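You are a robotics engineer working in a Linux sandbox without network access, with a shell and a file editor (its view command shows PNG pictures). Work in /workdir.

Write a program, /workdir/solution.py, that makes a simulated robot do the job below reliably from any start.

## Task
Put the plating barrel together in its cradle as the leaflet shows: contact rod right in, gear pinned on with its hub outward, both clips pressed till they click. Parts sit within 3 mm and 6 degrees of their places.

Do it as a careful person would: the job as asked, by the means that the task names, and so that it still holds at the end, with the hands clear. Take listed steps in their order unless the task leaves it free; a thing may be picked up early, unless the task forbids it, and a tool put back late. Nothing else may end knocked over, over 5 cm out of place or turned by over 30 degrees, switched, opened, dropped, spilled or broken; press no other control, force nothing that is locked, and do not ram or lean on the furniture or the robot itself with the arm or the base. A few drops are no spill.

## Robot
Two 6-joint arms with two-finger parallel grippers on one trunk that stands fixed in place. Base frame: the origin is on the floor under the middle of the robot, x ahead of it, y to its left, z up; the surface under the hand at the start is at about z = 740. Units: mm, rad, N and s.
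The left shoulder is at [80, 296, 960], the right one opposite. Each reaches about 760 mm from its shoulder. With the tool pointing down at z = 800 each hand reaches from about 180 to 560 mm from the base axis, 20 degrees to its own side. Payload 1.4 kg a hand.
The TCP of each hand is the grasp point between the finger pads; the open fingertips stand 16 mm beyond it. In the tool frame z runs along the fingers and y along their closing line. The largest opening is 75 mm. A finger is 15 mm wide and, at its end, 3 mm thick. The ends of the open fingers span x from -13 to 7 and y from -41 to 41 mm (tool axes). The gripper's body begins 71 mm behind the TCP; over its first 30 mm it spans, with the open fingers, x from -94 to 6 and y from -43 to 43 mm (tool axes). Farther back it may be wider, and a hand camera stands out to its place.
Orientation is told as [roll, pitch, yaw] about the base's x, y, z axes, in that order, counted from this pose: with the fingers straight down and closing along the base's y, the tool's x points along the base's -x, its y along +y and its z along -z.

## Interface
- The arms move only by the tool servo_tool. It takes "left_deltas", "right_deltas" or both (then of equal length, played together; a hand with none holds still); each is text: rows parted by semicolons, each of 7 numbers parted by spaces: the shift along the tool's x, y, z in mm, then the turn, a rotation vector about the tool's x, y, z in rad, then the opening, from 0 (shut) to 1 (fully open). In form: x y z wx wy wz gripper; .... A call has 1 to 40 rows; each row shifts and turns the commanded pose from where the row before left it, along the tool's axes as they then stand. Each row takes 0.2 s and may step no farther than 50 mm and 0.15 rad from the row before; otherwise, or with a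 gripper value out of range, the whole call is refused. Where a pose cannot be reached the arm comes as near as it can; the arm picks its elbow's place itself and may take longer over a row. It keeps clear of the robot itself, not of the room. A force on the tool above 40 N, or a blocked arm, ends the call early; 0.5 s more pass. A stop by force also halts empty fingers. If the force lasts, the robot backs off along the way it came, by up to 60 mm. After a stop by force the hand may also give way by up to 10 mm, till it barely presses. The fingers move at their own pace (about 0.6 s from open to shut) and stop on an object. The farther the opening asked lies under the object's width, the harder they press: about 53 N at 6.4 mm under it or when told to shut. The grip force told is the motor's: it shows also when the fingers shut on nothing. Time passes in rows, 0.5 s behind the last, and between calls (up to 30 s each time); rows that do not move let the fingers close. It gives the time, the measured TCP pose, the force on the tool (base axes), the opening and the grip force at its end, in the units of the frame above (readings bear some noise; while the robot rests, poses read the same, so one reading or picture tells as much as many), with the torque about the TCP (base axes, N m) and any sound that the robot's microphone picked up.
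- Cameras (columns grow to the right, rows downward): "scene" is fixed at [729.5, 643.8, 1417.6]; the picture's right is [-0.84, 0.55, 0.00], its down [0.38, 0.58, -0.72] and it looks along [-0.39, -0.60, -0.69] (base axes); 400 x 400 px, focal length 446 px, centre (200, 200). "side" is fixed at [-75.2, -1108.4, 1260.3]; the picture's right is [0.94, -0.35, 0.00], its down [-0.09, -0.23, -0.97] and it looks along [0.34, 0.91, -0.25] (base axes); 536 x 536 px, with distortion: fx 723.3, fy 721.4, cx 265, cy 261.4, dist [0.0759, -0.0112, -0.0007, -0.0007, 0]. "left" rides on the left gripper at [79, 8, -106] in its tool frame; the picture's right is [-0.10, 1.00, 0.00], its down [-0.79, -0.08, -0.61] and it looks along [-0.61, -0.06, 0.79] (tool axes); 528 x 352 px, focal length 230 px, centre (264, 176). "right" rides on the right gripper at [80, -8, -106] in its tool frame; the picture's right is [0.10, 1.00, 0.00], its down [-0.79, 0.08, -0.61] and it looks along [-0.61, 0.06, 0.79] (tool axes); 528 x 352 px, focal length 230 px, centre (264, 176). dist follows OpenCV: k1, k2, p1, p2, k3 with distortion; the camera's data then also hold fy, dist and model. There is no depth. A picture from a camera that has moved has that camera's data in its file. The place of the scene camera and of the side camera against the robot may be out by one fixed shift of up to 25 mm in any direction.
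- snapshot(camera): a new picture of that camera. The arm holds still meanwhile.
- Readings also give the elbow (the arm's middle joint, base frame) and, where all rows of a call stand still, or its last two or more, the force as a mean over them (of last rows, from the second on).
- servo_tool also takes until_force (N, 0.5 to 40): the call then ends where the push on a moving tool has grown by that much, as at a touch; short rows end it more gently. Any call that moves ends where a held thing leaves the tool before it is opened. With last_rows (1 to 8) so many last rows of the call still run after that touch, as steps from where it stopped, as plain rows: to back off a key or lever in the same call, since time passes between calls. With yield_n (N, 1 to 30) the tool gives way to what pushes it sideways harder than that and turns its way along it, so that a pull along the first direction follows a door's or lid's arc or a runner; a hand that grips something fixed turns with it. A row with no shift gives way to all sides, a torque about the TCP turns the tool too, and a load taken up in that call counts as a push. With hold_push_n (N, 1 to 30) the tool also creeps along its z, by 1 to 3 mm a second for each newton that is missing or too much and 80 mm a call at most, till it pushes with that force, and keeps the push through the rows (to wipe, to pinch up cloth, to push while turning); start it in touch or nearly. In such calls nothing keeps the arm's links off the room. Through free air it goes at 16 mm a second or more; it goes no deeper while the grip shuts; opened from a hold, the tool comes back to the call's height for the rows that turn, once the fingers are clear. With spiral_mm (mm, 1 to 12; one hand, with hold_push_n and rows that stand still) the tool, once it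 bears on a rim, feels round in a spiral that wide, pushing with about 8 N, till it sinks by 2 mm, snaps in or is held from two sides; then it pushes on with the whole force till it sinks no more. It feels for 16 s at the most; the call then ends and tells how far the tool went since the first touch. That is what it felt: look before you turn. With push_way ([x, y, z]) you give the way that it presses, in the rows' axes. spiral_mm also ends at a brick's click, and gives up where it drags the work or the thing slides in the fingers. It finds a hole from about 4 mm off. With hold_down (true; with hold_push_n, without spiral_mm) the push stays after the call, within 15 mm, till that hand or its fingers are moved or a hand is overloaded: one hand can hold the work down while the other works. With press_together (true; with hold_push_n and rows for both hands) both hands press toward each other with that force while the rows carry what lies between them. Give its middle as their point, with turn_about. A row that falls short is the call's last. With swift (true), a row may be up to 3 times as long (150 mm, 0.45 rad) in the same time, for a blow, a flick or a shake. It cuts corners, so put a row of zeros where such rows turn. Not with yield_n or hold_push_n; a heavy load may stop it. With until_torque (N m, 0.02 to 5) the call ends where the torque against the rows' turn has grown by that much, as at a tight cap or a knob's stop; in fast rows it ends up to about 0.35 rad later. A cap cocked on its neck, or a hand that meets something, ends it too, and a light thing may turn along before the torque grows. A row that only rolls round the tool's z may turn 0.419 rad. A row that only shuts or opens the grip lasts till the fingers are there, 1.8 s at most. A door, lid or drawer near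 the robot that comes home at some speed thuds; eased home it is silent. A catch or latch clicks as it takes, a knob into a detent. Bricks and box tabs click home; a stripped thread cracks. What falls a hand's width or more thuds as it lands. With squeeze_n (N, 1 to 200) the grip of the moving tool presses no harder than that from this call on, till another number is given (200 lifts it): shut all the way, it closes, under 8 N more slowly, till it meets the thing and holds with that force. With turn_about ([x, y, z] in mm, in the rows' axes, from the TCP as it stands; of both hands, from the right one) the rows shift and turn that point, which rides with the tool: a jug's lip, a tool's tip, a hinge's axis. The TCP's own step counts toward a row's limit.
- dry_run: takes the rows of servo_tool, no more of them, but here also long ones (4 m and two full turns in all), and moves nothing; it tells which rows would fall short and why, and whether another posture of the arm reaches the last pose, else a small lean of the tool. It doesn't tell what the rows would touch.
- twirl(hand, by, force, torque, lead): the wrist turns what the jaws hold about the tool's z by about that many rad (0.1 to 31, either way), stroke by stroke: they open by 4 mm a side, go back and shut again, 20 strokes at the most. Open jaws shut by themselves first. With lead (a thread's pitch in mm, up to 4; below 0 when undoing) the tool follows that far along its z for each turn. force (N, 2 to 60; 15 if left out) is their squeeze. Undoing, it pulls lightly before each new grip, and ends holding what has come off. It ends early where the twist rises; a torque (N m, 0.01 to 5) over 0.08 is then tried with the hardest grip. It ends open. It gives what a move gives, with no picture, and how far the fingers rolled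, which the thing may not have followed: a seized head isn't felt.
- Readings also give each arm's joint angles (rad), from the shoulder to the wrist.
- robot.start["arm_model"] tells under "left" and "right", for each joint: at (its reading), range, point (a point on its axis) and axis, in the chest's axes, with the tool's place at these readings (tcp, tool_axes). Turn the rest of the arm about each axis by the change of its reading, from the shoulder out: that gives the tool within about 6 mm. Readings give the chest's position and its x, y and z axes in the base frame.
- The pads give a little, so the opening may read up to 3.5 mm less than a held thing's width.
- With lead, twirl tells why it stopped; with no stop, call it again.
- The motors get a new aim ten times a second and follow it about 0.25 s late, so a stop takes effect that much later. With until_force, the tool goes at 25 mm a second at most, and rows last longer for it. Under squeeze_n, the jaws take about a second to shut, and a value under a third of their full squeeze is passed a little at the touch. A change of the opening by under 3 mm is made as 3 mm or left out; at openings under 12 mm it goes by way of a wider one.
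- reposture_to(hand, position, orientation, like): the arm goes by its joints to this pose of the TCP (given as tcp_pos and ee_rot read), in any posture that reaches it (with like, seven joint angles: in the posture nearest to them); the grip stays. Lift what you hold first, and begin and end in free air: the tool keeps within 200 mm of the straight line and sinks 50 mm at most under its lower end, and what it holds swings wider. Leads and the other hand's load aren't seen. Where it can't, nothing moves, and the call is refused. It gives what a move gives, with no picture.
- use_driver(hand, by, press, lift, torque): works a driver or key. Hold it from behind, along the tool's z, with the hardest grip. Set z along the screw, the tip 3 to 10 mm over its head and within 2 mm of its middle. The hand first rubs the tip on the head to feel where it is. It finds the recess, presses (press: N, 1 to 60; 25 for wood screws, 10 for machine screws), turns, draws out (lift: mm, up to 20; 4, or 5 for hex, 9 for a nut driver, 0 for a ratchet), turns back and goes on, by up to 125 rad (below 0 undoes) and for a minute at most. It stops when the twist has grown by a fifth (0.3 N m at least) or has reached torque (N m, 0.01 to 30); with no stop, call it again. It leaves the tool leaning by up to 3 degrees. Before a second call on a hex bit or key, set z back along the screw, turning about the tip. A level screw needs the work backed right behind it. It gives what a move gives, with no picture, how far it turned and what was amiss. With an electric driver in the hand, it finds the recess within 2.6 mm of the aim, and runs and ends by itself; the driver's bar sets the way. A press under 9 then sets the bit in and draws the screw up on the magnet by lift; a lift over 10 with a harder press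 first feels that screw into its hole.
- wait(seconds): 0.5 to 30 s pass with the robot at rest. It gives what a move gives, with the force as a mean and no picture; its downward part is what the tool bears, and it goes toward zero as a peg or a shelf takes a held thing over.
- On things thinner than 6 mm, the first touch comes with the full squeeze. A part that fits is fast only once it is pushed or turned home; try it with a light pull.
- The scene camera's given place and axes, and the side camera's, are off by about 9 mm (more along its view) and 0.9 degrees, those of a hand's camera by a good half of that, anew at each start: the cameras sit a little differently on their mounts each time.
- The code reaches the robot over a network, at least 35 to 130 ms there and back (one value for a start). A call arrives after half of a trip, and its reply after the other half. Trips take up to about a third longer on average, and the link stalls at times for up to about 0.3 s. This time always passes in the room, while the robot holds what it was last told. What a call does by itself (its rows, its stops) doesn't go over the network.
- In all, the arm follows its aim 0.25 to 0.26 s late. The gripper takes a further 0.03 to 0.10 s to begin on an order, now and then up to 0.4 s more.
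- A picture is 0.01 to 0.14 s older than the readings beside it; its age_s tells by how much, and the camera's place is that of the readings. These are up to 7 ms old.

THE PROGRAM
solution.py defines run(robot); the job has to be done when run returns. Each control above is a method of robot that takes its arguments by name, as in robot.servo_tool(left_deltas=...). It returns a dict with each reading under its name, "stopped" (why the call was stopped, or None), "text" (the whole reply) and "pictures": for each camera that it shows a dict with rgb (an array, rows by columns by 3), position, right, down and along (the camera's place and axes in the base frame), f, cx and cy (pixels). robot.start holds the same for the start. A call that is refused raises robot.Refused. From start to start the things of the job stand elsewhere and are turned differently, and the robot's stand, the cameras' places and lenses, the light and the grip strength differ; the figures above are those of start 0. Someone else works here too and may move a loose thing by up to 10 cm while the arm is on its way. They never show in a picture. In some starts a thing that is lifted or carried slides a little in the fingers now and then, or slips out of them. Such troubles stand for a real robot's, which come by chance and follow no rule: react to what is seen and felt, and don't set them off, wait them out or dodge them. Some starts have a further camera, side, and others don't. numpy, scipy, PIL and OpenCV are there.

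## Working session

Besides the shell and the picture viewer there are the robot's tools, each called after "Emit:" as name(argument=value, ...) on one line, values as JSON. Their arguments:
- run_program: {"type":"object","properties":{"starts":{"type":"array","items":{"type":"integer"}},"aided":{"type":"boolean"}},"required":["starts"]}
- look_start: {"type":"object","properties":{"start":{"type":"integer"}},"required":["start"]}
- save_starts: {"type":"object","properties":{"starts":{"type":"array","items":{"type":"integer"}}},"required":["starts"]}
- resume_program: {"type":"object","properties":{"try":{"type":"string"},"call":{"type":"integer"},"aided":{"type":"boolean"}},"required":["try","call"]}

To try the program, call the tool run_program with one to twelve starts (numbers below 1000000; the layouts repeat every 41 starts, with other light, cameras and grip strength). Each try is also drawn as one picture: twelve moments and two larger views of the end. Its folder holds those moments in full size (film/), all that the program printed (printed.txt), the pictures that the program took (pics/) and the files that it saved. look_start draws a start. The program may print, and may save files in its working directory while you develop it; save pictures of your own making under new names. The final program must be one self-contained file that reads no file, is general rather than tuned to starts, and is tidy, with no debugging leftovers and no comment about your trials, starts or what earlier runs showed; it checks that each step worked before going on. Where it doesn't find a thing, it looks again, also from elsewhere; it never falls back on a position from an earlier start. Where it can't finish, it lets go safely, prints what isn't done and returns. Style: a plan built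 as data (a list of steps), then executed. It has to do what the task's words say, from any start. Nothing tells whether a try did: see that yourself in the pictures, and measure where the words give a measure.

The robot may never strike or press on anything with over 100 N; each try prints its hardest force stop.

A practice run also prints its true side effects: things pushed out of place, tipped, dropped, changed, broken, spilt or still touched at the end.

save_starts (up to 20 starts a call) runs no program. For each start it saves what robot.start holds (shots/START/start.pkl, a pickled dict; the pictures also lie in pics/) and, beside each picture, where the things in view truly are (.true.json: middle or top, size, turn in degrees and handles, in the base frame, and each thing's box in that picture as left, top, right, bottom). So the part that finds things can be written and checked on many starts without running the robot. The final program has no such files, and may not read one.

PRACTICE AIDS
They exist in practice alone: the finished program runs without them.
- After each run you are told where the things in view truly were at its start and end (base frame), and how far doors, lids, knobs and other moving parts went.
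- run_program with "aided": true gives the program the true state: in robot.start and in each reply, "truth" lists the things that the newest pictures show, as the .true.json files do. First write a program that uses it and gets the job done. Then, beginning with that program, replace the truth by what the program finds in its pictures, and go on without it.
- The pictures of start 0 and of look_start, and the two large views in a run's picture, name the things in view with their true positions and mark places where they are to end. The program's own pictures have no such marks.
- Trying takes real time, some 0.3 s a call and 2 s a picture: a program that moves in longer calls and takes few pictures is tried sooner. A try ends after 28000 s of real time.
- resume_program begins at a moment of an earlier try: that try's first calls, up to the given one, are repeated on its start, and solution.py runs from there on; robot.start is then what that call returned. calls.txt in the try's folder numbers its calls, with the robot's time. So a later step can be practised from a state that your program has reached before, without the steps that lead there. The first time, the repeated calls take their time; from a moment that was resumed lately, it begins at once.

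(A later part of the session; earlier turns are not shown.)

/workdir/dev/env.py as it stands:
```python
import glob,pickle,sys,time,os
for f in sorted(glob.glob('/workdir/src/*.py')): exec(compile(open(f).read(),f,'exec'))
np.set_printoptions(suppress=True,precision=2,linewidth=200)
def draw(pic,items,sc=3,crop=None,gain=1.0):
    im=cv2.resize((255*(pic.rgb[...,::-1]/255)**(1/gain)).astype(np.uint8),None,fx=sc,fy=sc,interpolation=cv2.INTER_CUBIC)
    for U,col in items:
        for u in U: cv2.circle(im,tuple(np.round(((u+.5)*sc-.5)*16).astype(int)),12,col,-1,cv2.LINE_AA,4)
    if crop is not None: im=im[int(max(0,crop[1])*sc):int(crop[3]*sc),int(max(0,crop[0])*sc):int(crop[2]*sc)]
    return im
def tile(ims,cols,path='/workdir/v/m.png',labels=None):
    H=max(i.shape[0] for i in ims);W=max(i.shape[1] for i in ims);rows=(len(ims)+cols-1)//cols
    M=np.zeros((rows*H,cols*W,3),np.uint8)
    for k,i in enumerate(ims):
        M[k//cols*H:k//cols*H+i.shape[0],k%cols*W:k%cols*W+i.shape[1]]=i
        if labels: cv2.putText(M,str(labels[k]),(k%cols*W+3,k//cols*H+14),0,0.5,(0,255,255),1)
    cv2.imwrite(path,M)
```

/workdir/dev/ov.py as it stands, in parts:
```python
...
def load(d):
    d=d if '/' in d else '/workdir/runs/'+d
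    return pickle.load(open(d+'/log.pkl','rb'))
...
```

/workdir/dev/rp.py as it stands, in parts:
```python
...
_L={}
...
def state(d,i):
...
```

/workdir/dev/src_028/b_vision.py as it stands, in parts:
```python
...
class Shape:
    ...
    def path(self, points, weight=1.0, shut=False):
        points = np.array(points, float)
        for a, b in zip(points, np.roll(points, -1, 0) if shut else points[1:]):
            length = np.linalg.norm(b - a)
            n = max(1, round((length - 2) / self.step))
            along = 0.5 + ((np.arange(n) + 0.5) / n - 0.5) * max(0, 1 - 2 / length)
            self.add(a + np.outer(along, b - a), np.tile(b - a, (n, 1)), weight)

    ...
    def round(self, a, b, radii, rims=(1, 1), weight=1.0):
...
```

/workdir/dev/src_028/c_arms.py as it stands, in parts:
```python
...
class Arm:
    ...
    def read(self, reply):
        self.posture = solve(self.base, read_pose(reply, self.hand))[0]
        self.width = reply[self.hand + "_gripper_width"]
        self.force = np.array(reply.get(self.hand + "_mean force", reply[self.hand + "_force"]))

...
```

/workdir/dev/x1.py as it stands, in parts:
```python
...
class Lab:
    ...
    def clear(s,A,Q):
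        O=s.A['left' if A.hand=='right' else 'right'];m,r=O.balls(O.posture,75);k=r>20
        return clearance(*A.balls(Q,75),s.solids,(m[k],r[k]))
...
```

```bash
cd /workdir; export OMP_NUM_THREADS=1; awk '/STEP 5/,0' runs/028_start266/trace.txt | cut -c1-250;  python - <<'E'
import pickle
L=pickle.load(open('runs/028_start266/log.pkl','rb'))
last=None
for i in range(380,len(L['log'])):
    n,kw,r=L['log'][i]
    x=[ (t['centre'],t['yaw'],t.get('tilt')) for t in r.get('truth') or [] if 'door' in t['name'] and 'clip' not in t['name'] or 'drum' in t['name']]
    if x!=last: print(i,n,r.get('t'),x)
    last=x
E
python dev/ov.py 028_start266 347 396 w300
```

```text
397  853s STEP 5 clip at the gear's end
400  868s locate clip 0.35 [-106 -263 -53] [ 4.2 -0.3  0.3]
400  868s choose right direct merit -0.1 width 14 lean 54 spot cpu 144
402  879s  pregrasp q 0.48 [-2.3 2.2 -0.1][0.6 0.2 -0.7] [ 2.1 -2.8  0.2]
408  886s  lower 1.3 miss [-1.1 0.1 -1.3] F [-0 1 2]
409  887s  grip 0 -> 12.8
413  899s   move 25:24.6[-0.9 -0.2]F2 x2 aside [0.0 0.0 0.0] trim [1.1 -0.3 -1.0]
414  899s  held 0.42 tip [0.4 -0.2 0.2] turn [0.1 0.1 -0.4] w 12.8 
414  899s  drum 0.44/25 ribs 1.2 mouth [-0.0 1.2 0.0] [0.0 0.0 0.0]
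414  899s  measured False ERR [0.0 -2.4 0.2]
416  905s  drum 0.50/133 ribs 0.0 mouth [-1.8 -3.8 0.5] [-0.1 0.0 -0.2]
418  908s  drum 0.64/127 ribs 0.0 mouth [-0.4 -0.9 0.5] [-0.1 0.2 -0.1]
420  912s  drum 0.54/130 ribs 0.0 mouth [-0.6 -4.3 1.5] [0.1 -0.3 0.1]
421  918s  watch 0.44/99[-0.6 0.7 0.4] 0.48/97[-0.4 0.8 0.3] 0.42/81[-0.8 0.5 0.2] tip [0.7 2.0 -2.7] turn [0.0 -1.1 0.0] ERR [0.5 -0.3 -0.5]
425  922s   move 18:18.5[0.1 0.0]F1 x4 aside [0.0 0.0 0.0] trim [-2.5 -0.4 -2.2]
432  928s  advance True 15:16.2[0.1 -0.7]F2 13:16.3[0.8 0.6]F0 10:14.3[-0.2 0.1]F2 8:9.0[-2.5 -2.3]F2 5:7.1[-1.4 -1.5]F1 2:4.4[-0.2 -0.2]F2 -0:1.3[-0.2 0.4]F1
434  931s  advance True 2:1.5[-0.1 -0.5]F0
440  936s  push True 4:2.0[-0.0 -0.2]F-2 f4:-0.8[-0.2 -0.6][-4 -3 1] f6:-2.4[-0.8 1.0][-1 -2 7] f9:-3.3[0.1 -0.3][-4 -2 10] f12:-4.5[-0.1 -0.2][-8 -4 12] f14:-6.4[-0.4 -1.2][-8 -4 16]*
442  939s  grip 33 -> 32.8
443  941s STEP 6 clip at the rod's end
445  949s locate clip 0.37 [-26 -164 -53] [ 1.5 -1.   0.4]
445  949s choose right detour merit 0.4 width 14 lean 36 spot cpu 153
447  958s  pregrasp q 0.35 [-2.6 -2.9 -0.0][-0.2 0.2 1.7] [4.3 1.7 0.4]
454  966s  lower 0.6 miss [-0.6 0.1 -0.6] F [0 -0 2]
455  967s  grip 0 -> 13.1
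458  975s  held 0.44 tip [0.1 -0.0 0.3] turn [-0.0 -0.3 0.4] w 13.1 
467  984s  lower 2.2 miss [-0.5 0.3 -2.2] F [0 1 1]
469  986s  grip 33 -> 33.3
474 1005s locate clip 0.40 [-114 52 -50] [-1.5 -0.3  3.1]
474 1005s choose left direct merit 0.3 width 14 lean 36 spot cpu 156
476 1015s  pregrasp q 0.47 [1.2 -0.9 -0.1][0.2 0.0 1.0] [-3.   0.2  3. ]
483 1023s  lower 0.7 miss [-0.4 0.2 -0.7] F [-2 1 2]
484 1024s  grip 0 -> 12.8
488 1031s   move 25:28.2[-0.4 -1.0]F0 x2 aside [0.0 0.0 0.0] trim [1.4 1.7 -2.9]
489 1031s  held 0.41 tip [1.0 0.3 0.8] turn [0.1 -0.1 -0.5] w 12.8 
489 1031s  drum 0.48/61 ribs -0.8 mouth [2.4 1.1 0.6] [-0.1 -0.1 -0.0]
489 1031s  measured True ERR [-4.1 0.2 2.4]
492 1035s   move 19:19.9[-0.7 -0.7]F-1 x3 aside [0.0 0.0 0.0] trim [1.8 3.3 -7.1]
493 1035s  drum 0.46/72 ribs -0.6 mouth [1.8 0.7 -0.1] [0.0 -0.1 -0.1]
495 1038s   move 18:18.2[-0.6 -0.4]F1 x2 aside [0.0 0.0 0.0] trim [1.9 4.0 -7.1]
498 1040s  advance False 15:16.6[-0.2 -0.3]F1 13:14.1[-0.0 -0.8]F-0 10:13.5[0.9 -0.4]F8
500 1043s   move 19:19.4[1.4 -0.5]F-2 x2 aside [1.6 0.0 0.0] trim [-0.7 5.4 -7.1]
504 1046s  advance False 17:17.1[-0.3 1.1]F2 14:15.5[-1.4 0.7]F1 12:13.5[-1.7 -0.3]F0 9:13.2[0.1 0.0]F8
506 1049s   move 19:15.3[-1.0 0.6]F-0 x2 aside [-1.6 0.0 0.0] trim [-0.7 5.6 -7.1]
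513 1055s  advance True 17:14.8[-1.3 0.3]F1 14:13.1[-2.1 1.2]F1 12:12.9[-0.1 1.1]F-1 9:8.1[-1.1 -0.2]F1 7:5.7[-1.8 0.6]F1 4:4.0[-2.0 -0.1]F1 2:2.7[-1.8 0.1]F4
514 1055s  held 0.40 tip [-0.2 0.0 0.1] turn [0.1 0.0 -0.5] w 12.8 
514 1055s  drum 0.64/122 ribs -0.5 mouth [1.5 0.1 -0.1] [0.1 -0.3 -0.2]
514 1055s  measured True ERR [-3.7 0.9 1.8]
521 1063s  advance False 2:2.5[-0.3 0.3]F3 -1:2.0[-0.1 1.4]F10
526 1068s  push True 4:3.0[-0.8 0.5]F-0 f4:1.5[-0.5 0.9][-3 1 9] f6:0.7[-0.7 1.5][-1 0 13] f9:-0.3[-0.9 1.6][-7 2 12] f12:-1.6[-1.7 1.8][-3 1 17]*
528 1070s  grip 33 -> 32.8
380 servo_tool 837.2 [([594.0, 49.0, 873.0], 89.0, 1), ([596.0, 36.0, 814.0], -90.0, 0)]
381 servo_tool 838.1 [([596.0, 50.0, 874.0], 90.0, 0), ([596.0, 36.0, 814.0], -90.0, 0)]
383 servo_tool 840.0 [([596.0, 50.0, 875.0], 90.0, 0), ([596.0, 36.0, 814.0], -90.0, 0)]
384 servo_tool 841.0 [([597.0, 50.0, 875.0], 90.0, 0), ([596.0, 36.0, 814.0], -90.0, 0)]
385 servo_tool 841.9 [([597.0, 50.0, 873.0], 90.0, 0), ([596.0, 36.0, 814.0], -90.0, 0)]
386 servo_tool 842.9 [([596.0, 51.0, 870.0], 90.0, 0), ([596.0, 36.0, 814.0], -90.0, 0)]
387 servo_tool 843.9 [([597.0, 50.0, 870.0], 90.0, 0), ([596.0, 36.0, 814.0], -90.0, 0)]
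388 servo_tool 844.9 [([596.0, 50.0, 868.0], 90.0, 0), ([596.0, 36.0, 814.0], -90.0, 0)]
389 servo_tool 845.9 [([597.0, 50.0, 867.0], 90.0, 0), ([596.0, 36.0, 814.0], -90.0, 0)]
391 servo_tool 847.8 [([597.0, 48.0, 870.0], 90.0, 1), ([596.0, 36.0, 814.0], -90.0, 0)]
392 servo_tool 848.7 [([597.0, 46.0, 873.0], 90.0, 1), ([596.0, 36.0, 814.0], -90.0, 0)]
393 servo_tool 849.9 [([597.0, 46.0, 870.0], 90.0, 3), ([596.0, 36.0, 814.0], -90.0, 0)]
397 servo_tool 859.8 [([597.0, 46.0, 870.0], 90.0, 3)]
398 servo_tool 867.6 [([597.0, 46.0, 870.0], 90.0, 3), ([596.0, 36.0, 814.0], -90.0, 0)]
425 servo_tool 922.8 [([598.0, 46.0, 872.0], 90.0, 5), ([596.0, 36.0, 814.0], -90.0, 0)]
426 servo_tool 923.8 [([597.0, 46.0, 870.0], 91.0, 3), ([596.0, 36.0, 814.0], -90.0, 0)]
427 servo_tool 924.7 [([596.0, 47.0, 870.0], 90.0, 3), ([596.0, 36.0, 814.0], -90.0, 0)]
428 servo_tool 925.7 [([594.0, 47.0, 872.0], 88.0, 5), ([596.0, 36.0, 814.0], -90.0, 0)]
429 servo_tool 926.6 [([595.0, 48.0, 871.0], 88.0, 4), ([596.0, 36.0, 814.0], -90.0, 0)]
430 servo_tool 927.6 [([595.0, 48.0, 867.0], 90.0, 0), ([596.0, 36.0, 814.0], -90.0, 0)]
431 servo_tool 928.5 [([595.0, 49.0, 867.0], 90.0, 0), ([595.0, 37.0, 814.0], -90.0, 0)]
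436 servo_tool 933.5 [([595.0, 50.0, 867.0], 90.0, 0), ([595.0, 37.0, 814.0], -90.0, 0)]
438 servo_tool 935.4 [([596.0, 50.0, 867.0], 90.0, 0), ([595.0, 37.0, 814.0], -90.0, 0)]
439 servo_tool 936.5 [([596.0, 50.0, 867.0], 90.0, 0), ([596.0, 37.0, 814.0], -90.0, 0)]
470 servo_tool 997.0 [([596.0, 50.0, 867.0], 90.0, 0)]
472 servo_tool 1005.3 [([596.0, 50.0, 867.0], 90.0, 0), ([596.0, 37.0, 814.0], -90.0, 0)]
498 servo_tool 1041.7 [([596.0, 49.0, 867.0], 90.0, 0), ([596.0, 37.0, 814.0], -90.0, 0)]
511 servo_tool 1054.4 [([596.0, 50.0, 867.0], 90.0, 0), ([596.0, 38.0, 814.0], -90.0, 0)]
515 servo_tool 1058.0 [([597.0, 50.0, 867.0], 90.0, 0), ([596.0, 38.0, 814.0], -90.0, 0)]
519 servo_tool 1061.8 [([597.0, 50.0, 867.0], 90.0, 1), ([596.0, 38.0, 814.0], -90.0, 1)]
525 servo_tool 1067.6 [([597.0, 48.0, 868.0], 90.0, 1), ([596.0, 37.0, 815.0], -90.0, 1)]
526 servo_tool 1068.6 [([594.0, 46.0, 872.0], 90.0, 2), ([593.0, 35.0, 818.0], -90.0, 2)]
527 servo_tool 1069.7 [([594.0, 50.0, 867.0], 90.0, 0), ([594.0, 36.0, 814.0], -90.0, 0)]
529 servo_tool 1076.5 [([594.0, 50.0, 867.0], 90.0, 0)]
```

View /workdir/v/m.png

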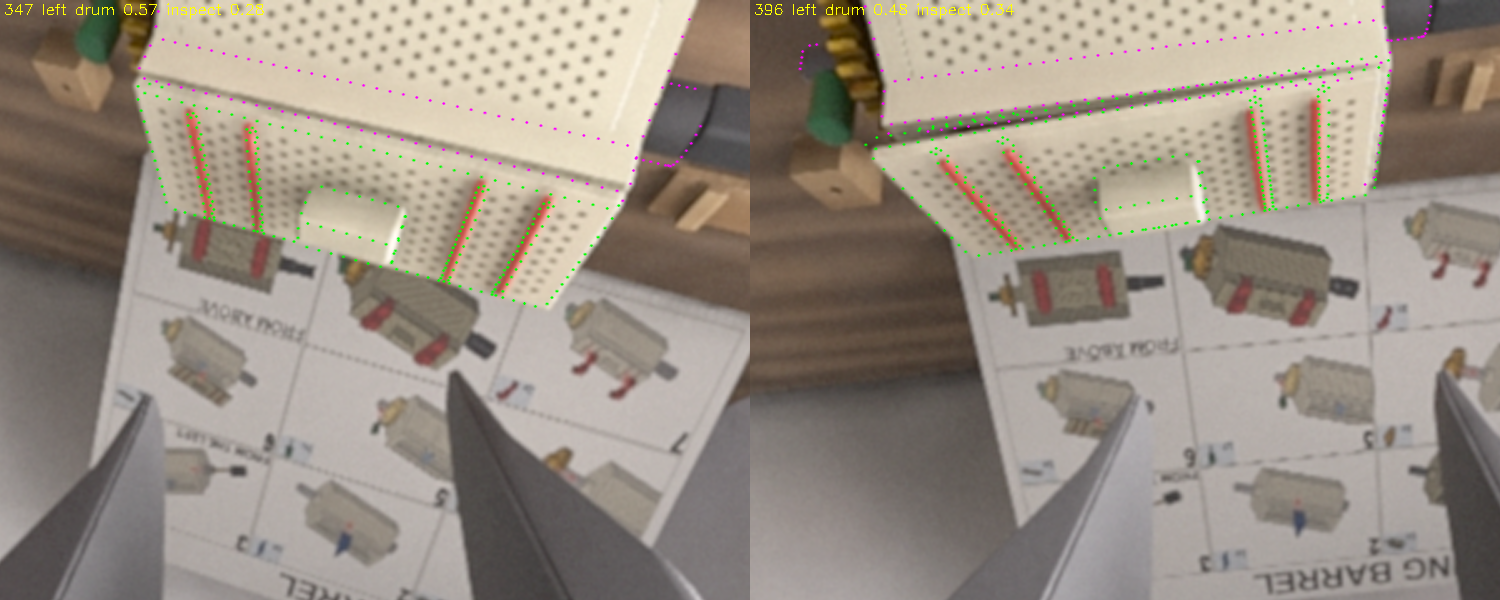

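```bash
cd /workdir; export OMP_NUM_THREADS=1; cat > dev/t72.py <<'E'
import pickle,glob,re,sys,numpy as np
np.set_printoptions(suppress=True,precision=1,linewidth=200)
NM={0:'baffle',1:'rod',2:'gear',3:'pin',4:'barrel door',5:'clip',6:'clip'}
rows=[]
for d in sorted(glob.glob(sys.argv[1])):
    try: L=pickle.load(open(d+'/log.pkl','rb'))['log'];T=open(d+'/trace.txt').read().splitlines()
    except Exception: continue
    for j,l in enumerate(T):
        if 'STEP' in l: k=int(l.split('STEP')[1].split()[0])
        if ' trim ' in l: trim=np.array(l.split('trim [')[1][:-1].split(),float)
        if ' push True' in l and j+1<len(T) and ' grip ' in T[j+1]:
            n=int(l.split()[0]);h='left' if 'left_deltas' in L[n-1][1] else 'right'
            P=[np.array(L[i][2][h+'_tcp_pos']) for i in (n-2,n-1,n,n+1)]
            def z(i,name):
                x=[t['centre'] for t in L[i][2].get('truth') or [] if name in t['name'] and len(t['centre'])==3]
                return np.array(max(x,key=lambda c:c[2])) if x else np.full(3,np.nan)
            dr=[z(i,'drum')-z(n-2,'drum') for i in (n-1,n,n+1)]
            pt=[z(i,NM[k])-z(n-2,NM[k]) for i in (n-1,n,n+1)]
            rows.append((d[5:],k,h,trim,P[1]-P[0],P[2]-P[1],dr,pt))
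pickle.dump(rows,open('/tmp/rows.pkl','wb'))
print(len(rows))
for r in rows:
    if np.nanmax(np.abs(np.r_[r[6][1],r[7][1],0]))>=2: print(r[0],r[1],r[2],'trim',r[3],'1st',r[4],'2nd',r[5],'drum',*r[6],'part',*r[7])
E
python dev/t72.py 'runs/02[0-8]_*'
```

```text
205
020_start22 4 left trim [ 1.9 -0.3 -0.6] 1st [ 0.3 -0.3 -2.2] 2nd [ 0.1 -0.1  0.4] drum [0. 0. 0.] [0. 0. 0.] [0. 0. 0.] part [ 0.  0. -2.] [ 0.  0. -2.] [ 0.  0. -2.]
020_start22 6 left trim [ 0.7 -0.7 -1.2] 1st [-0.2  0.4 -1.5] 2nd [0.2 0.  1.7] drum [0. 0. 0.] [0. 0. 0.] [0. 0. 0.] part [  0. -90.  -1.] [  0. -90.  -1.] [  0. -90.  -1.]
020_start25 5 right trim [ 2.9 -0.2  0.1] 1st [ 0.   0.3 -2.8] 2nd [-0.1  0.7  2.3] drum [0. 0. 0.] [0. 0. 0.] [0. 0. 0.] part [ 0.  0. -2.] [ 0.  0. -2.] [ 0.  0. -2.]
020_start28 3 right trim [-0.5  1.2 -0.1] 1st [-0.5  0.  -0.7] 2nd [ 1.4 -1.4  2.6] drum [0. 0. 0.] [0. 0. 0.] [0. 0. 0.] part [0. 0. 0.] [1. 0. 2.] [0. 0. 0.]
020_start28 4 left trim [ 1.9 -1.   1.8] 1st [ 0.1  0.4 -1.6] 2nd [-1.3 -0.4 -0.1] drum [0. 0. 0.] [0. 0. 0.] [0. 0. 0.] part [ 0.  0. -2.] [-1.  0. -2.] [-1.  0. -2.]
020_start28 6 left trim [ 2.7 -0.3  0.9] 1st [-0.4 -0.5 -1. ] 2nd [-0.7  0.7  1.2] drum [ 0. -1.  0.] [ 0. -1.  0.] [ 0. -1.  0.] part [  0. -91.  -1.] [ -1. -91.  -1.] [  0. -91.  -1.]
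021_start20 6 left trim [2.  1.4 0.2] 1st [-0.1  0.2 -1.3] 2nd [-1.  -4.   2.9] drum [0. 0. 0.] [0. 0. 0.] [0. 0. 0.] part [ -1. -89.  -1.] [ -1. -89.  -1.] [ -1. -89.  -1.]
022_start20 6 left trim [3.  1.8 2.5] 1st [-0.4  1.  -1.6] 2nd [ 0.  -1.9  3. ] drum [0. 0. 0.] [0. 0. 0.] [0. 0. 0.] part [  0. -90.  -1.] [  0. -90.  -1.] [  0. -90.  -1.]
023_start41 3 right trim [-1.1  1.7 -0.8] 1st [0.4 0.5 1.4] 2nd [ 1.4 -0.7  2.1] drum [0. 0. 0.] [0. 0. 0.] [0. 0. 0.] part [0. 0. 0.] [2. 0. 2.] [1. 0. 0.]
023_start52 3 right trim [-1.6 -0.5  0.5] 1st [0.9 1.  1.4] 2nd [ 0.6 -0.8  0.6] drum [0. 0. 0.] [0. 0. 0.] [0. 0. 0.] part [2. 0. 1.] [2. 0. 2.] [2. 0. 0.]
023_start56 2 right trim [0.1 1.7 2.3] 1st [ 0.8 -2.2 -1.7] 2nd [ 1.8 -0.8  0.4] drum [ 0.  0. -1.] [ 1.  0. -1.] [ 1.  0. -1.] part [ 0.  0. -1.] [ 2.  0. -1.] [ 1. -1. -2.]
023_start57 1 left trim [ 2.9 -2.2  1.6] 1st [-0.5  1.8 -1.7] 2nd [-0.8  1.3 -0.2] drum [ 0.  0. -1.] [-1.  0. -1.] [-1.  0. -1.] part [ 0.  1. -1.] [-1.  1. -2.] [-1.  1. -3.]
023_start57 3 right trim [-0.9  0.7 -0.4] 1st [0.9 0.5 0.5] 2nd [1.2 0.1 0.6] drum [0. 0. 0.] [0. 0. 0.] [0. 0. 0.] part [1. 0. 0.] [2. 1. 1.] [2. 1. 0.]
023_start57 5 right trim [-1.   2.7  0.4] 1st [ 0.6 -0.1  1.7] 2nd [ 2.  -1.3  0.2] drum [0. 0. 0.] [ 2. -1.  0.] [ 2. -1.  0.] part [0. 0. 0.] [ 2. -1.  0.] [ 2. -1.  0.]
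023_start58 3 right trim [-1.9  2.   0.1] 1st [ 0.7 -0.2  0.7] 2nd [ 2.7 -1.4  1.1] drum [0. 0. 0.] [0. 0. 0.] [0. 0. 0.] part [0. 0. 0.] [2. 0. 1.] [2. 0. 0.]
023_start59 3 right trim [-1.1  1.3 -0.2] 1st [ 1.2 -0.1  0.7] 2nd [1.2 0.3 0.5] drum [0. 0. 0.] [1. 0. 0.] [1. 0. 0.] part [1. 0. 0.] [2. 0. 0.] [2. 0. 0.]
023_start61 3 right trim [ 0.9 -1.3 -0.5] 1st [0.  1.6 4. ] 2nd [0.7 0.7 2.3] drum [0. 0. 0.] [1. 0. 0.] [1. 0. 0.] part [1. 0. 2.] [2. 0. 5.] [1. 0. 0.]
024_start62 1 left trim [ 3.3 -1.  -0. ] 1st [-4.4  5.5 -2.8] 2nd [ 0.3  1.7 -2.2] drum [-2.  1. -1.] [-1.  2. -2.] [-1.  2. -2.] part [-4.  1. -4.] [-3.  2. -6.] [-1.  2. -6.]
024_start62 3 right trim [-2.6 -2.3 -2.5] 1st [0.5 2.  1.9] 2nd [0.3 1.1 1.8] drum [0. 0. 0.] [1. 0. 1.] [0. 0. 0.] part [1. 1. 1.] [1. 1. 3.] [0. 0. 0.]
024_start62 5 right trim [-3.7 -3.4 -8.9] 1st [1.1 1.9 7. ] 2nd [1.3 0.9 7. ] drum [ 2. -1.  4.] [ 5. -1. 11.] [ 0. -1.  0.] part [2. 0. 4.] [ 4.  1. 11.] [-1.  0.  0.]
024_start64 1 left trim [-1.5  0.4 -1.4] 1st [0.5 1.6 1.3] 2nd [0.6 0.4 1.8] drum [0. 0. 1.] [ 0. -1.  1.] [0. 0. 0.] part [1. 0. 1.] [1. 0. 2.] [ 0.  1. -2.]
024_start64 2 right trim [-0.5 -2.8 -2.8] 1st [ 0.9 -0.9 -1.4] 2nd [ 0.5  0.  -0.6] drum [0. 0. 0.] [1. 0. 0.] [1. 0. 0.] part [1. 0. 0.] [2. 0. 0.] [2. 0. 0.]
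024_start65 3 right trim [ 0.7  0.9 -2.4] 1st [0.6 0.8 1.8] 2nd [0.3 0.9 1. ] drum [0. 1. 0.] [0. 2. 0.] [0. 2. 0.] part [0. 0. 0.] [0. 1. 1.] [0. 1. 0.]
024_start65 6 left trim [-0.4 -2.7 -0.2] 1st [0.7 2.2 3.6] 2nd [-0.3  1.7  0.4] drum [0. 0. 0.] [-1.  1.  0.] [0. 1. 0.] part [-1.  0.  0.] [-2.  1.  0.] [0. 1. 0.]
024_start68 1 left trim [ 0.6 -4.1  0.3] 1st [-2.2  5.9  0.5] 2nd [-0.5  4.7  0.4] drum [-1.  0.  1.] [-1.  1.  1.] [0. 1. 0.] part [-3.  1.  1.] [-3.  6.  1.] [ 0.  7. -2.]
024_start68 4 left trim [ 5.8  4.1 -0.6] 1st [-2.3 -1.   0.8] 2nd [-2.7 -0.9  0.2] drum [0. 0. 0.] [-1.  0.  0.] [0. 0. 0.] part [0. 0. 0.] [-3. -1.  0.] [-1.  1. -9.]
024_start71 1 left trim [-0.2 -0.3  1.1] 1st [-0.1  3.2  1.5] 2nd [0.2 1.4 1.3] drum [ 0. -1.  0.] [ 0. -1.  0.] [ 0.  0. -1.] part [0. 0. 1.] [0. 0. 2.] [ 0.  1. -3.]
024_start72 1 left trim [-2.6 -1.8 -1.2] 1st [1.6 2.5 1.1] 2nd [1.8 0.4 2.2] drum [0. 0. 0.] [1. 0. 1.] [0. 0. 0.] part [1. 1. 1.] [3. 1. 3.] [ 1.  1. -1.]
024_start73 2 right trim [-0.9  1.2  0.5] 1st [ 1.  -3.1 -0.3] 2nd [-0.7 -1.2 -0.3] drum [0. 0. 0.] [0. 0. 0.] [0. 0. 0.] part [-1.  0.  0.] [-2. -1.  0.] [-1. -1.  0.]
024_start73 3 right trim [-1.   0.5 -4.1] 1st [ 0.8 -0.7  2.4] 2nd [1.6 0.  1.4] drum [0. 0. 0.] [0. 0. 0.] [0. 0. 0.] part [0. 0. 0.] [1. 0. 2.] [1. 0. 0.]
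024_start73 4 left trim [ 2.3 -2.   0.6] 1st [ 1.5 -0.1  1.6] 2nd [0.9 0.6 1.2] drum [0. 0. 0.] [1. 0. 0.] [1. 0. 0.] part [ 1. -1.  0.] [ 2. -1.  1.] [ 1. -1.  0.]
024_start73 5 left trim [ 0.5 -3.8  1.4] 1st [2.2 0.6 2.6] 2nd [1.4 0.9 0.5] drum [0. 0. 0.] [0. 0. 0.] [-1.  0.  0.] part [1. 0. 0.] [2. 0. 0.] [0. 0. 0.]
026_start39 1 left trim [ 2.5 -2.5 -0.6] 1st [-1.   3.  -1.3] 2nd [-0.1  0.5 -0.5] drum [ 0.  0. -1.] [ 0.  0. -1.] [ 0.  0. -1.] part [-2.  1. -2.] [-2.  1. -2.] [-1.  1. -2.]
026_start44 1 left trim [ 2.9 -2.2  0.5] 1st [-1.1  3.7 -1.5] 2nd [-0.5  2.4 -0.5] drum [-1.  0. -1.] [-1.  0. -1.] [-1.  0. -1.] part [-2.  0. -1.] [-3.  1. -2.] [-2.  1. -3.]
026_start44 2 right trim [ 1.4 -1.4  1.9] 1st [-0.5 -1.1 -1.6] 2nd [ 0.3 -0.4 -0.4] drum [ 0.  0. -1.] [ 0.  0. -1.] [ 0.  0. -1.] part [-1.  0. -2.] [-1.  0. -2.] [-1.  0. -3.]
026_start44 4 left trim [ 0.3 -5.8  1.6] 1st [0.6 1.5 1.1] 2nd [ 0.   1.6 -0.1] drum [0. 0. 0.] [0. 0. 0.] [0. 0. 0.] part [0. 1. 0.] [0. 2. 0.] [0. 2. 0.]
026_start73 3 right trim [-0.7  2.8 -0.2] 1st [ 2.5 -0.6  2. ] 2nd [ 1.2 -0.4  1.4] drum [1. 0. 0.] [1. 0. 0.] [1. 0. 0.] part [2. 0. 1.] [2. 0. 2.] [2. 0. 0.]
026_start73 4 left trim [ 0.7 -2.6  0.8] 1st [-0.1 -0.1  1.6] 2nd [ 0.2 -0.3  1.7] drum [0. 0. 0.] [0. 0. 0.] [0. 0. 0.] part [0. 0. 0.] [0. 0. 2.] [0. 0. 0.]
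027_start110 4 left trim [-1.4 -0.9  1.7] 1st [ 2.4 -1.5  1.8] 2nd [ 0.7 -0.5  1.7] drum [0. 0. 0.] [0. 0. 0.] [0. 0. 0.] part [ 2. -1.  1.] [ 2. -1.  3.] [ 2. -1.  0.]
027_start133 2 right trim [2.7 1.5 2.2] 1st [-0.9 -2.8 -2.3] 2nd [ 0.6 -1.7  0. ] drum [-1. -1. -1.] [-1. -1. -1.] [-1. -1. -1.] part [-2. -1. -3.] [-2. -1. -3.] [-2.  0. -3.]
027_start133 4 left trim [4.6 2.6 1.3] 1st [-0.6 -3.1  0.8] 2nd [-0.6 -0.9  0.1] drum [0. 0. 0.] [0. 0. 0.] [0. 0. 0.] part [ 0. -1.  0.] [ 0. -2.  0.] [ 0. -2.  0.]
027_start143 4 left trim [ 1.6 -2.9  2.1] 1st [ 0.5 -0.3  2.6] 2nd [0.  0.2 1.2] drum [0. 0. 0.] [0. 0. 0.] [0. 0. 0.] part [0. 0. 1.] [-1.  0.  2.] [0. 0. 0.]
027_start50 3 right trim [ 0.2  0.9 -2.7] 1st [1.1 1.2 3.4] 2nd [0.6 1.2 3.1] drum [0. 0. 0.] [0. 0. 0.] [0. 0. 0.] part [1. 0. 2.] [2. 0. 5.] [1. 0. 0.]
027_start50 4 right trim [ 2.  -0.3 -4. ] 1st [0.5 0.5 2.6] 2nd [0.8 1.5 4.7] drum [0. 0. 0.] [0. 0. 0.] [0. 0. 0.] part [0. 0. 1.] [1. 1. 6.] [0. 1. 0.]
027_start50 5 right trim [ 1.3  0.8 -3.5] 1st [0.9 0.2 3.6] 2nd [-1.3 -1.1  0.7] drum [0. 0. 0.] [-2. -1.  0.] [-2. -1.  0.] part [0. 0. 0.] [-2. -1.  0.] [-2. -1.  0.]
027_start50 6 right trim [-0.7 -0.3 -3. ] 1st [1.2 1.4 5.7] 2nd [-1.3  1.4  2.3] drum [0. 1. 0.] [-1.  2.  2.] [-1.  2.  0.] part [0. 1. 0.] [0. 2. 2.] [-1.  2.  0.]
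028_start151 3 right trim [-0.7  1.1  4. ] 1st [ 1.9 -0.1  1.4] 2nd [0.5 0.2 1.2] drum [0. 0. 0.] [0. 0. 0.] [0. 0. 0.] part [2. 1. 1.] [2. 1. 3.] [ 1.  1. -3.]
028_start151 6 left trim [ 0.3 -1.3 -2.8] 1st [2.9 2.5 3.1] 2nd [1.6 1.2 0.7] drum [0. 0. 0.] [1. 1. 0.] [1. 1. 0.] part [1. 0. 0.] [2. 1. 0.] [1. 1. 0.]
028_start184 2 right trim [2.5 1.1 1.7] 1st [-0.3 -2.9 -2.2] 2nd [ 0.  -0.7 -0.8] drum [ 0. -1. -1.] [ 0. -1. -1.] [ 0. -1. -1.] part [-1. -1. -3.] [-1. -1. -3.] [-1. -1. -3.]
028_start192 2 right trim [ 0.2 -0.3  5.7] 1st [ 0. -2. -3.] 2nd [ 0.8 -1.2 -0.4] drum [ 0.  0. -1.] [ 0.  0. -1.] [ 0.  0. -1.] part [-1.  0. -3.] [-1.  0. -3.] [-1.  0. -3.]
028_start192 4 left trim [ 0.1 -2.3  2.6] 1st [ 0.7  1.  -0.2] 2nd [0.7 1.4 0.1] drum [0. 0. 0.] [0. 0. 0.] [0. 0. 0.] part [0. 0. 0.] [1. 2. 0.] [1. 2. 0.]
028_start215 2 right trim [0.5 0.2 3.6] 1st [-0.9 -2.9 -1.8] 2nd [-0.1 -0.4 -0.8] drum [-1. -1. -1.] [-1. -1. -1.] [-1. -1. -2.] part [-2. -1. -2.] [-2. -1. -2.] [-1. -1. -4.]
028_start225 2 right trim [2.6 1.1 4.9] 1st [-0.1 -3.  -2.2] 2nd [ 0.4 -0.5 -0.7] drum [ 0. -1. -1.] [ 0. -1. -1.] [ 0. -1. -1.] part [-1.  0. -2.] [-1.  0. -2.] [-1.  0. -3.]
028_start266 4 left trim [ 2.4  3.2 -3.3] 1st [ 0.5 -2.4  5.3] 2nd [ 0.5 -2.   4.7] drum [0. 0. 0.] [0. 0. 0.] [0. 0. 0.] part [1. 0. 3.] [ 2. -1.  7.] [ 1. -1.  3.]
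028_start266 4 left trim [ 4.   3.4 -2.7] 1st [ 0.2 -3.5  4.6] 2nd [ 0.  -2.3  3.3] drum [0. 0. 0.] [0. 0. 0.] [0. 0. 0.] part [ 0. -2.  3.] [ 0. -4.  6.] [ 0. -4.  3.]
028_start266 6 left trim [-0.7  5.6 -7.1] 1st [-0.3 -4.2  6.4] 2nd [-2.3 -2.3  4.2] drum [ 0. -1.  1.] [-3. -3.  4.] [-2. -2.  0.] part [ 0. -2.  2.] [-3. -4.  6.] [-3. -2.  0.]
```

```bash
cd /workdir; export OMP_NUM_THREADS=1; python - <<'E'
import pickle,numpy as np
np.set_printoptions(suppress=True,precision=2,linewidth=200)
R=pickle.load(open('/tmp/rows.pkl','rb'))
for ks in ((0,),(1,),(2,),(3,),(4,),(5,6)):
    r=[x for x in R if x[1] in ks]
    T=np.array([x[3] for x in r]);A=np.array([x[4] for x in r]);B=np.array([x[5] for x in r])
    print(ks,len(r),'trim mean',T.mean(0),'sd',T.std(0))
    for nm,D in (('1st',A),('2nd',B)):
        print('   ',nm,[np.polyfit(T[:,i],D[:,i],1).round(2).tolist() for i in range(3)],'sd',D.std(0))
E
```

```text
(0,) 0 trim mean nan sd nan<stdin>:7: RuntimeWarning: Mean of empty slice.
numpy/_core/_methods.py:144: RuntimeWarning: invalid value encountered in scalar divide
  ret = ret.dtype.type(ret / rcount)
numpy/_core/_methods.py:222: RuntimeWarning: Degrees of freedom <= 0 for slice
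  ret = _var(a, axis=axis, dtype=dtype, out=out, ddof=ddof,
numpy/_core/_methods.py:180: RuntimeWarning: invalid value encountered in divide
  arrmean = um.true_divide(arrmean, div, out=arrmean,
numpy/_core/_methods.py:214: RuntimeWarning: invalid value encountered in scalar divide
  ret = ret.dtype.type(ret / rcount)
Traceback (most recent call last):
  File "<stdin>", line 9, in <module>
IndexError: too many indices for array: array is 1-dimensional, but 2 were indexed
```

```bash
cd /workdir; export OMP_NUM_THREADS=1; python - <<'E'
import pickle,numpy as np
np.set_printoptions(suppress=True,precision=2,linewidth=200)
R=pickle.load(open('/tmp/rows.pkl','rb'))
for ks in ((1,),(2,),(3,),(4,),(5,6)):
    r=[x for x in R if x[1] in ks]
    T=np.array([x[3] for x in r]);A=np.array([x[4] for x in r]);B=np.array([x[5] for x in r])
    print(ks,len(r),'trim mean',T.mean(0),'sd',T.std(0))
    for nm,D in (('1st',A),('2nd',B)):
        print('   ',nm,[np.polyfit(T[:,i],D[:,i],1).round(2).tolist() for i in range(3)],'sd',D.std(0))
E
```

```text
(1,) 12 trim mean [ 1.25 -1.3   0.42] sd [1.93 1.26 1.11]
    1st [[-0.45, 0.09], [-0.51, 2.21], [-0.17, -0.39]] sd [1.56 1.68 1.4 ]
    2nd [[-0.28, 0.4], [-0.6, 0.69], [-0.4, 0.32]] sd [0.71 1.23 1.13]
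(2,) 40 trim mean [0.81 0.47 0.89] sd [1.41 1.17 2.26]
    1st [[-0.18, 0.46], [-0.19, -1.53], [-0.13, -0.79]] sd [0.6  1.09 0.81]
    2nd [[-0.12, 0.46], [-0.24, -0.64], [-0.06, 0.07]] sd [0.49 0.54 0.45]
(3,) 40 trim mean [ 0.03  0.45 -0.46] sd [1.55 1.3  1.36]
    1st [[-0.16, 0.38], [-0.47, 0.46], [-0.22, 1.33]] sd [0.7  0.93 0.95]
    2nd [[-0.28, 0.32], [-0.41, 0.12], [-0.1, 0.75]] sd [0.77 0.79 0.76]
(4,) 39 trim mean [ 2.18 -1.12  0.98] sd [1.68 2.38 2.25]
    1st [[-0.28, 1.08], [-0.37, -0.54], [-0.24, 1.27]] sd [0.81 1.22 1.4 ]
    2nd [[-0.19, 0.29], [-0.28, -0.41], [-0.3, 0.95]] sd [0.68 0.98 1.17]
(5, 6) 74 trim mean [ 0.75  0.14 -0.24] sd [1.69 1.97 2.1 ]
    1st [[-0.2, 0.86], [-0.23, 0.07], [-0.43, 2.48]] sd [0.78 1.17 2.05]
    2nd [[-0.12, 0.15], [-0.29, -0.09], [-0.25, 0.94]] sd [0.74 1.03 1.1 ]
```

```bash
cd /workdir; cat dev/rp.py; ls dev; grep -l ajar dev/*.py
```

```text
# replay: rebuilds the assembler's state at a logged picture
exec(open('/workdir/dev/env.py').read())
_L={}
def load(d):
    if d not in _L: _L[d]=pickle.load(open((d if '/' in d else '/workdir/runs/'+d)+'/log.pkl','rb'))
    return _L[d]
class Dummy:
    def __init__(s,start): s.start=start
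def state(d,i):
    L=load(d);snaps={n['pic']:n for n in L['notes'] if n.get('tag')=='snap'};i=max(k for k in snaps if k<=i);n=snaps[i]
    A=Assembler(Dummy(L['start']));A.drum=n['drum'];A.fixtures.pop('unknown')
    for h in HANDS:
        m=[x for k,x in snaps.items() if x['hand']==h];m=([x for x in m if x['pic']>=i] or m[-1:])[0] if h!=n['hand'] else n
        a=A.arms[h];a.errors,a.mount,a.cast=m['errors'],m['mount'],tuple(m['cast']);a.read([r for _,_,r in L['log'][:i+1] if 'left_ee_rot' in r][-1]);a.told=a.posture;a.opening=a.width
    for t,(k,p,tr,st) in zip(A.things,n['things']): t.pose,t.trust,t.state=p,tr,st
    sh={'drum':DRUM,'jig':JIG,'leaflet':LEAFLET,'baffle holder':BAFFLE.holder,'contact rod holder':ROD.holder}
    for k,v in n['fixtures'].items():
        if k in sh: A.fixtures[k]=(sh[k],v)
    a=A.arms[n['hand']]
    if n['held'] is not None: a.held=n['held'];a.thing=[t for t in A.things if t.state=='held'][0]
    for st,t in zip(PLAN,A.things):
        if t.state=='placed': A.done[st]=t
    return A,Sight(a,L['log'][i][2]['pictures'][n['hand']])
def v(x,n=1): return '['+' '.join('%.*f'%(n,a) for a in x)+']'
def dd(A,B): x=untwist(inv(A)@B);return v(x[:3])+v(x[3:]/DEG)
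def outl(g,shape,pose,covers=()): return g.picture.outline(shape,inv(g.camera)@pose,covers)[1]
def around(U,size,ratio=.8):
    c=(U.min(0)+U.max(0))/2;x0=int(np.clip(c[0]-size/2,0,528-size));h=min(352,int(size*ratio));y0=int(np.clip(c[1]-h/2,0,352-h));return (x0,y0,x0+size,y0+h)
__pycache__
cal.py
cal4.pkl
cal_drum.py
cal_drum0.py
cal_grip.py
cal_grip2.py
cal_grip3.py
cu.py
drum1.pkl
dump.py
dx_left.pkl
dx_right.pkl
env.py
fake.py
fake2.py
find.py
g0.pkl
g1.pkl
kin.py
lab.py
layouts.py
mk.sh
mont.py
mt3.pkl
ov.py
own.pkl
pshape.py
rec.py
roc.py
rp.py
shapes.py
sm.sh
src_013
src_014
src_015
src_016
src_022
src_023
src_024
src_027
src_028
sub.py
t1.py
t10.py
t11.py
t12.py
t13.py
t14.py
t15.py
t16.py
t17.py
t18.py
t19.py
t2.py
t20.py
t21.py
t22.py
t23.py
t24.py
t25.py
t26.py
t27.py
t28.py
t29.py
t3.py
t30.py
t31.py
t32.py
t33.py
t34.py
t35.py
t36.py
t37.py
t38.py
t39.py
t4.py
t40.py
t41.py
t42.py
t43.py
t44.py
t45.py
t46.py
t47.py
t48.py
t49.py
t5.py
t50.py
t51.py
t52.py
t53.py
t6.py
t60.py
t7.py
t70.py
t71.py
t72.py
t8.py
t9.py
tb.py
told.py
tr.py
vis.py
x1.py
x2.py
x3.py
x4.py
x5.py
x6.py
```

```bash
cd /workdir; export OMP_NUM_THREADS=1; cat > dev/t73.py <<'E'
exec(open('/workdir/dev/rp.py').read())
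def cases(pat,k=4):
    for d in sorted(glob.glob('/workdir/runs/'+pat)):
        if not os.path.exists(d+'/trace.txt') or not os.path.exists(d+'/log.pkl'): continue
        s=None
        for l in open(d+'/trace.txt'):
            if 'STEP' in l: s=int(l.split('STEP')[1].split()[0])
            if s==k and 's inspect' in l: yield d,int(l.split()[0])-1
if __name__=='__main__':
    out=[]
    for d,i in cases('02[0-8]_*'):
        try:
            A,g=state(d,i)
        except Exception as e: print(d,e);continue
        L=load(d);T={}
        for _,_,r in L['log'][:i+1]:
            for t in r.get('truth') or []: T[t['name']]=t
        if 'barrel door' not in T or 'barrel drum' not in T: _L.clear();continue
        off=np.array(T['barrel door']['centre'])-np.array(T['barrel drum']['centre'])-[0,13,53]
        out.append((d,i,off,T['barrel door'].get('tilt'),T['barrel door']['yaw']))
        print(d[14:],i,off,T['barrel door'].get('tilt'),T['barrel door']['yaw'],flush=True) if np.abs(off).max()>1.5 else None
        _L.clear()
    pickle.dump(out,open('/tmp/doors.pkl','wb'));print(len(out))
E
python dev/t73.py
```

```text
028_start266 347 [1. 0. 3.] 8 89.0
028_start266 396 [ 1. -3.  3.] 3 90.0
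40
```

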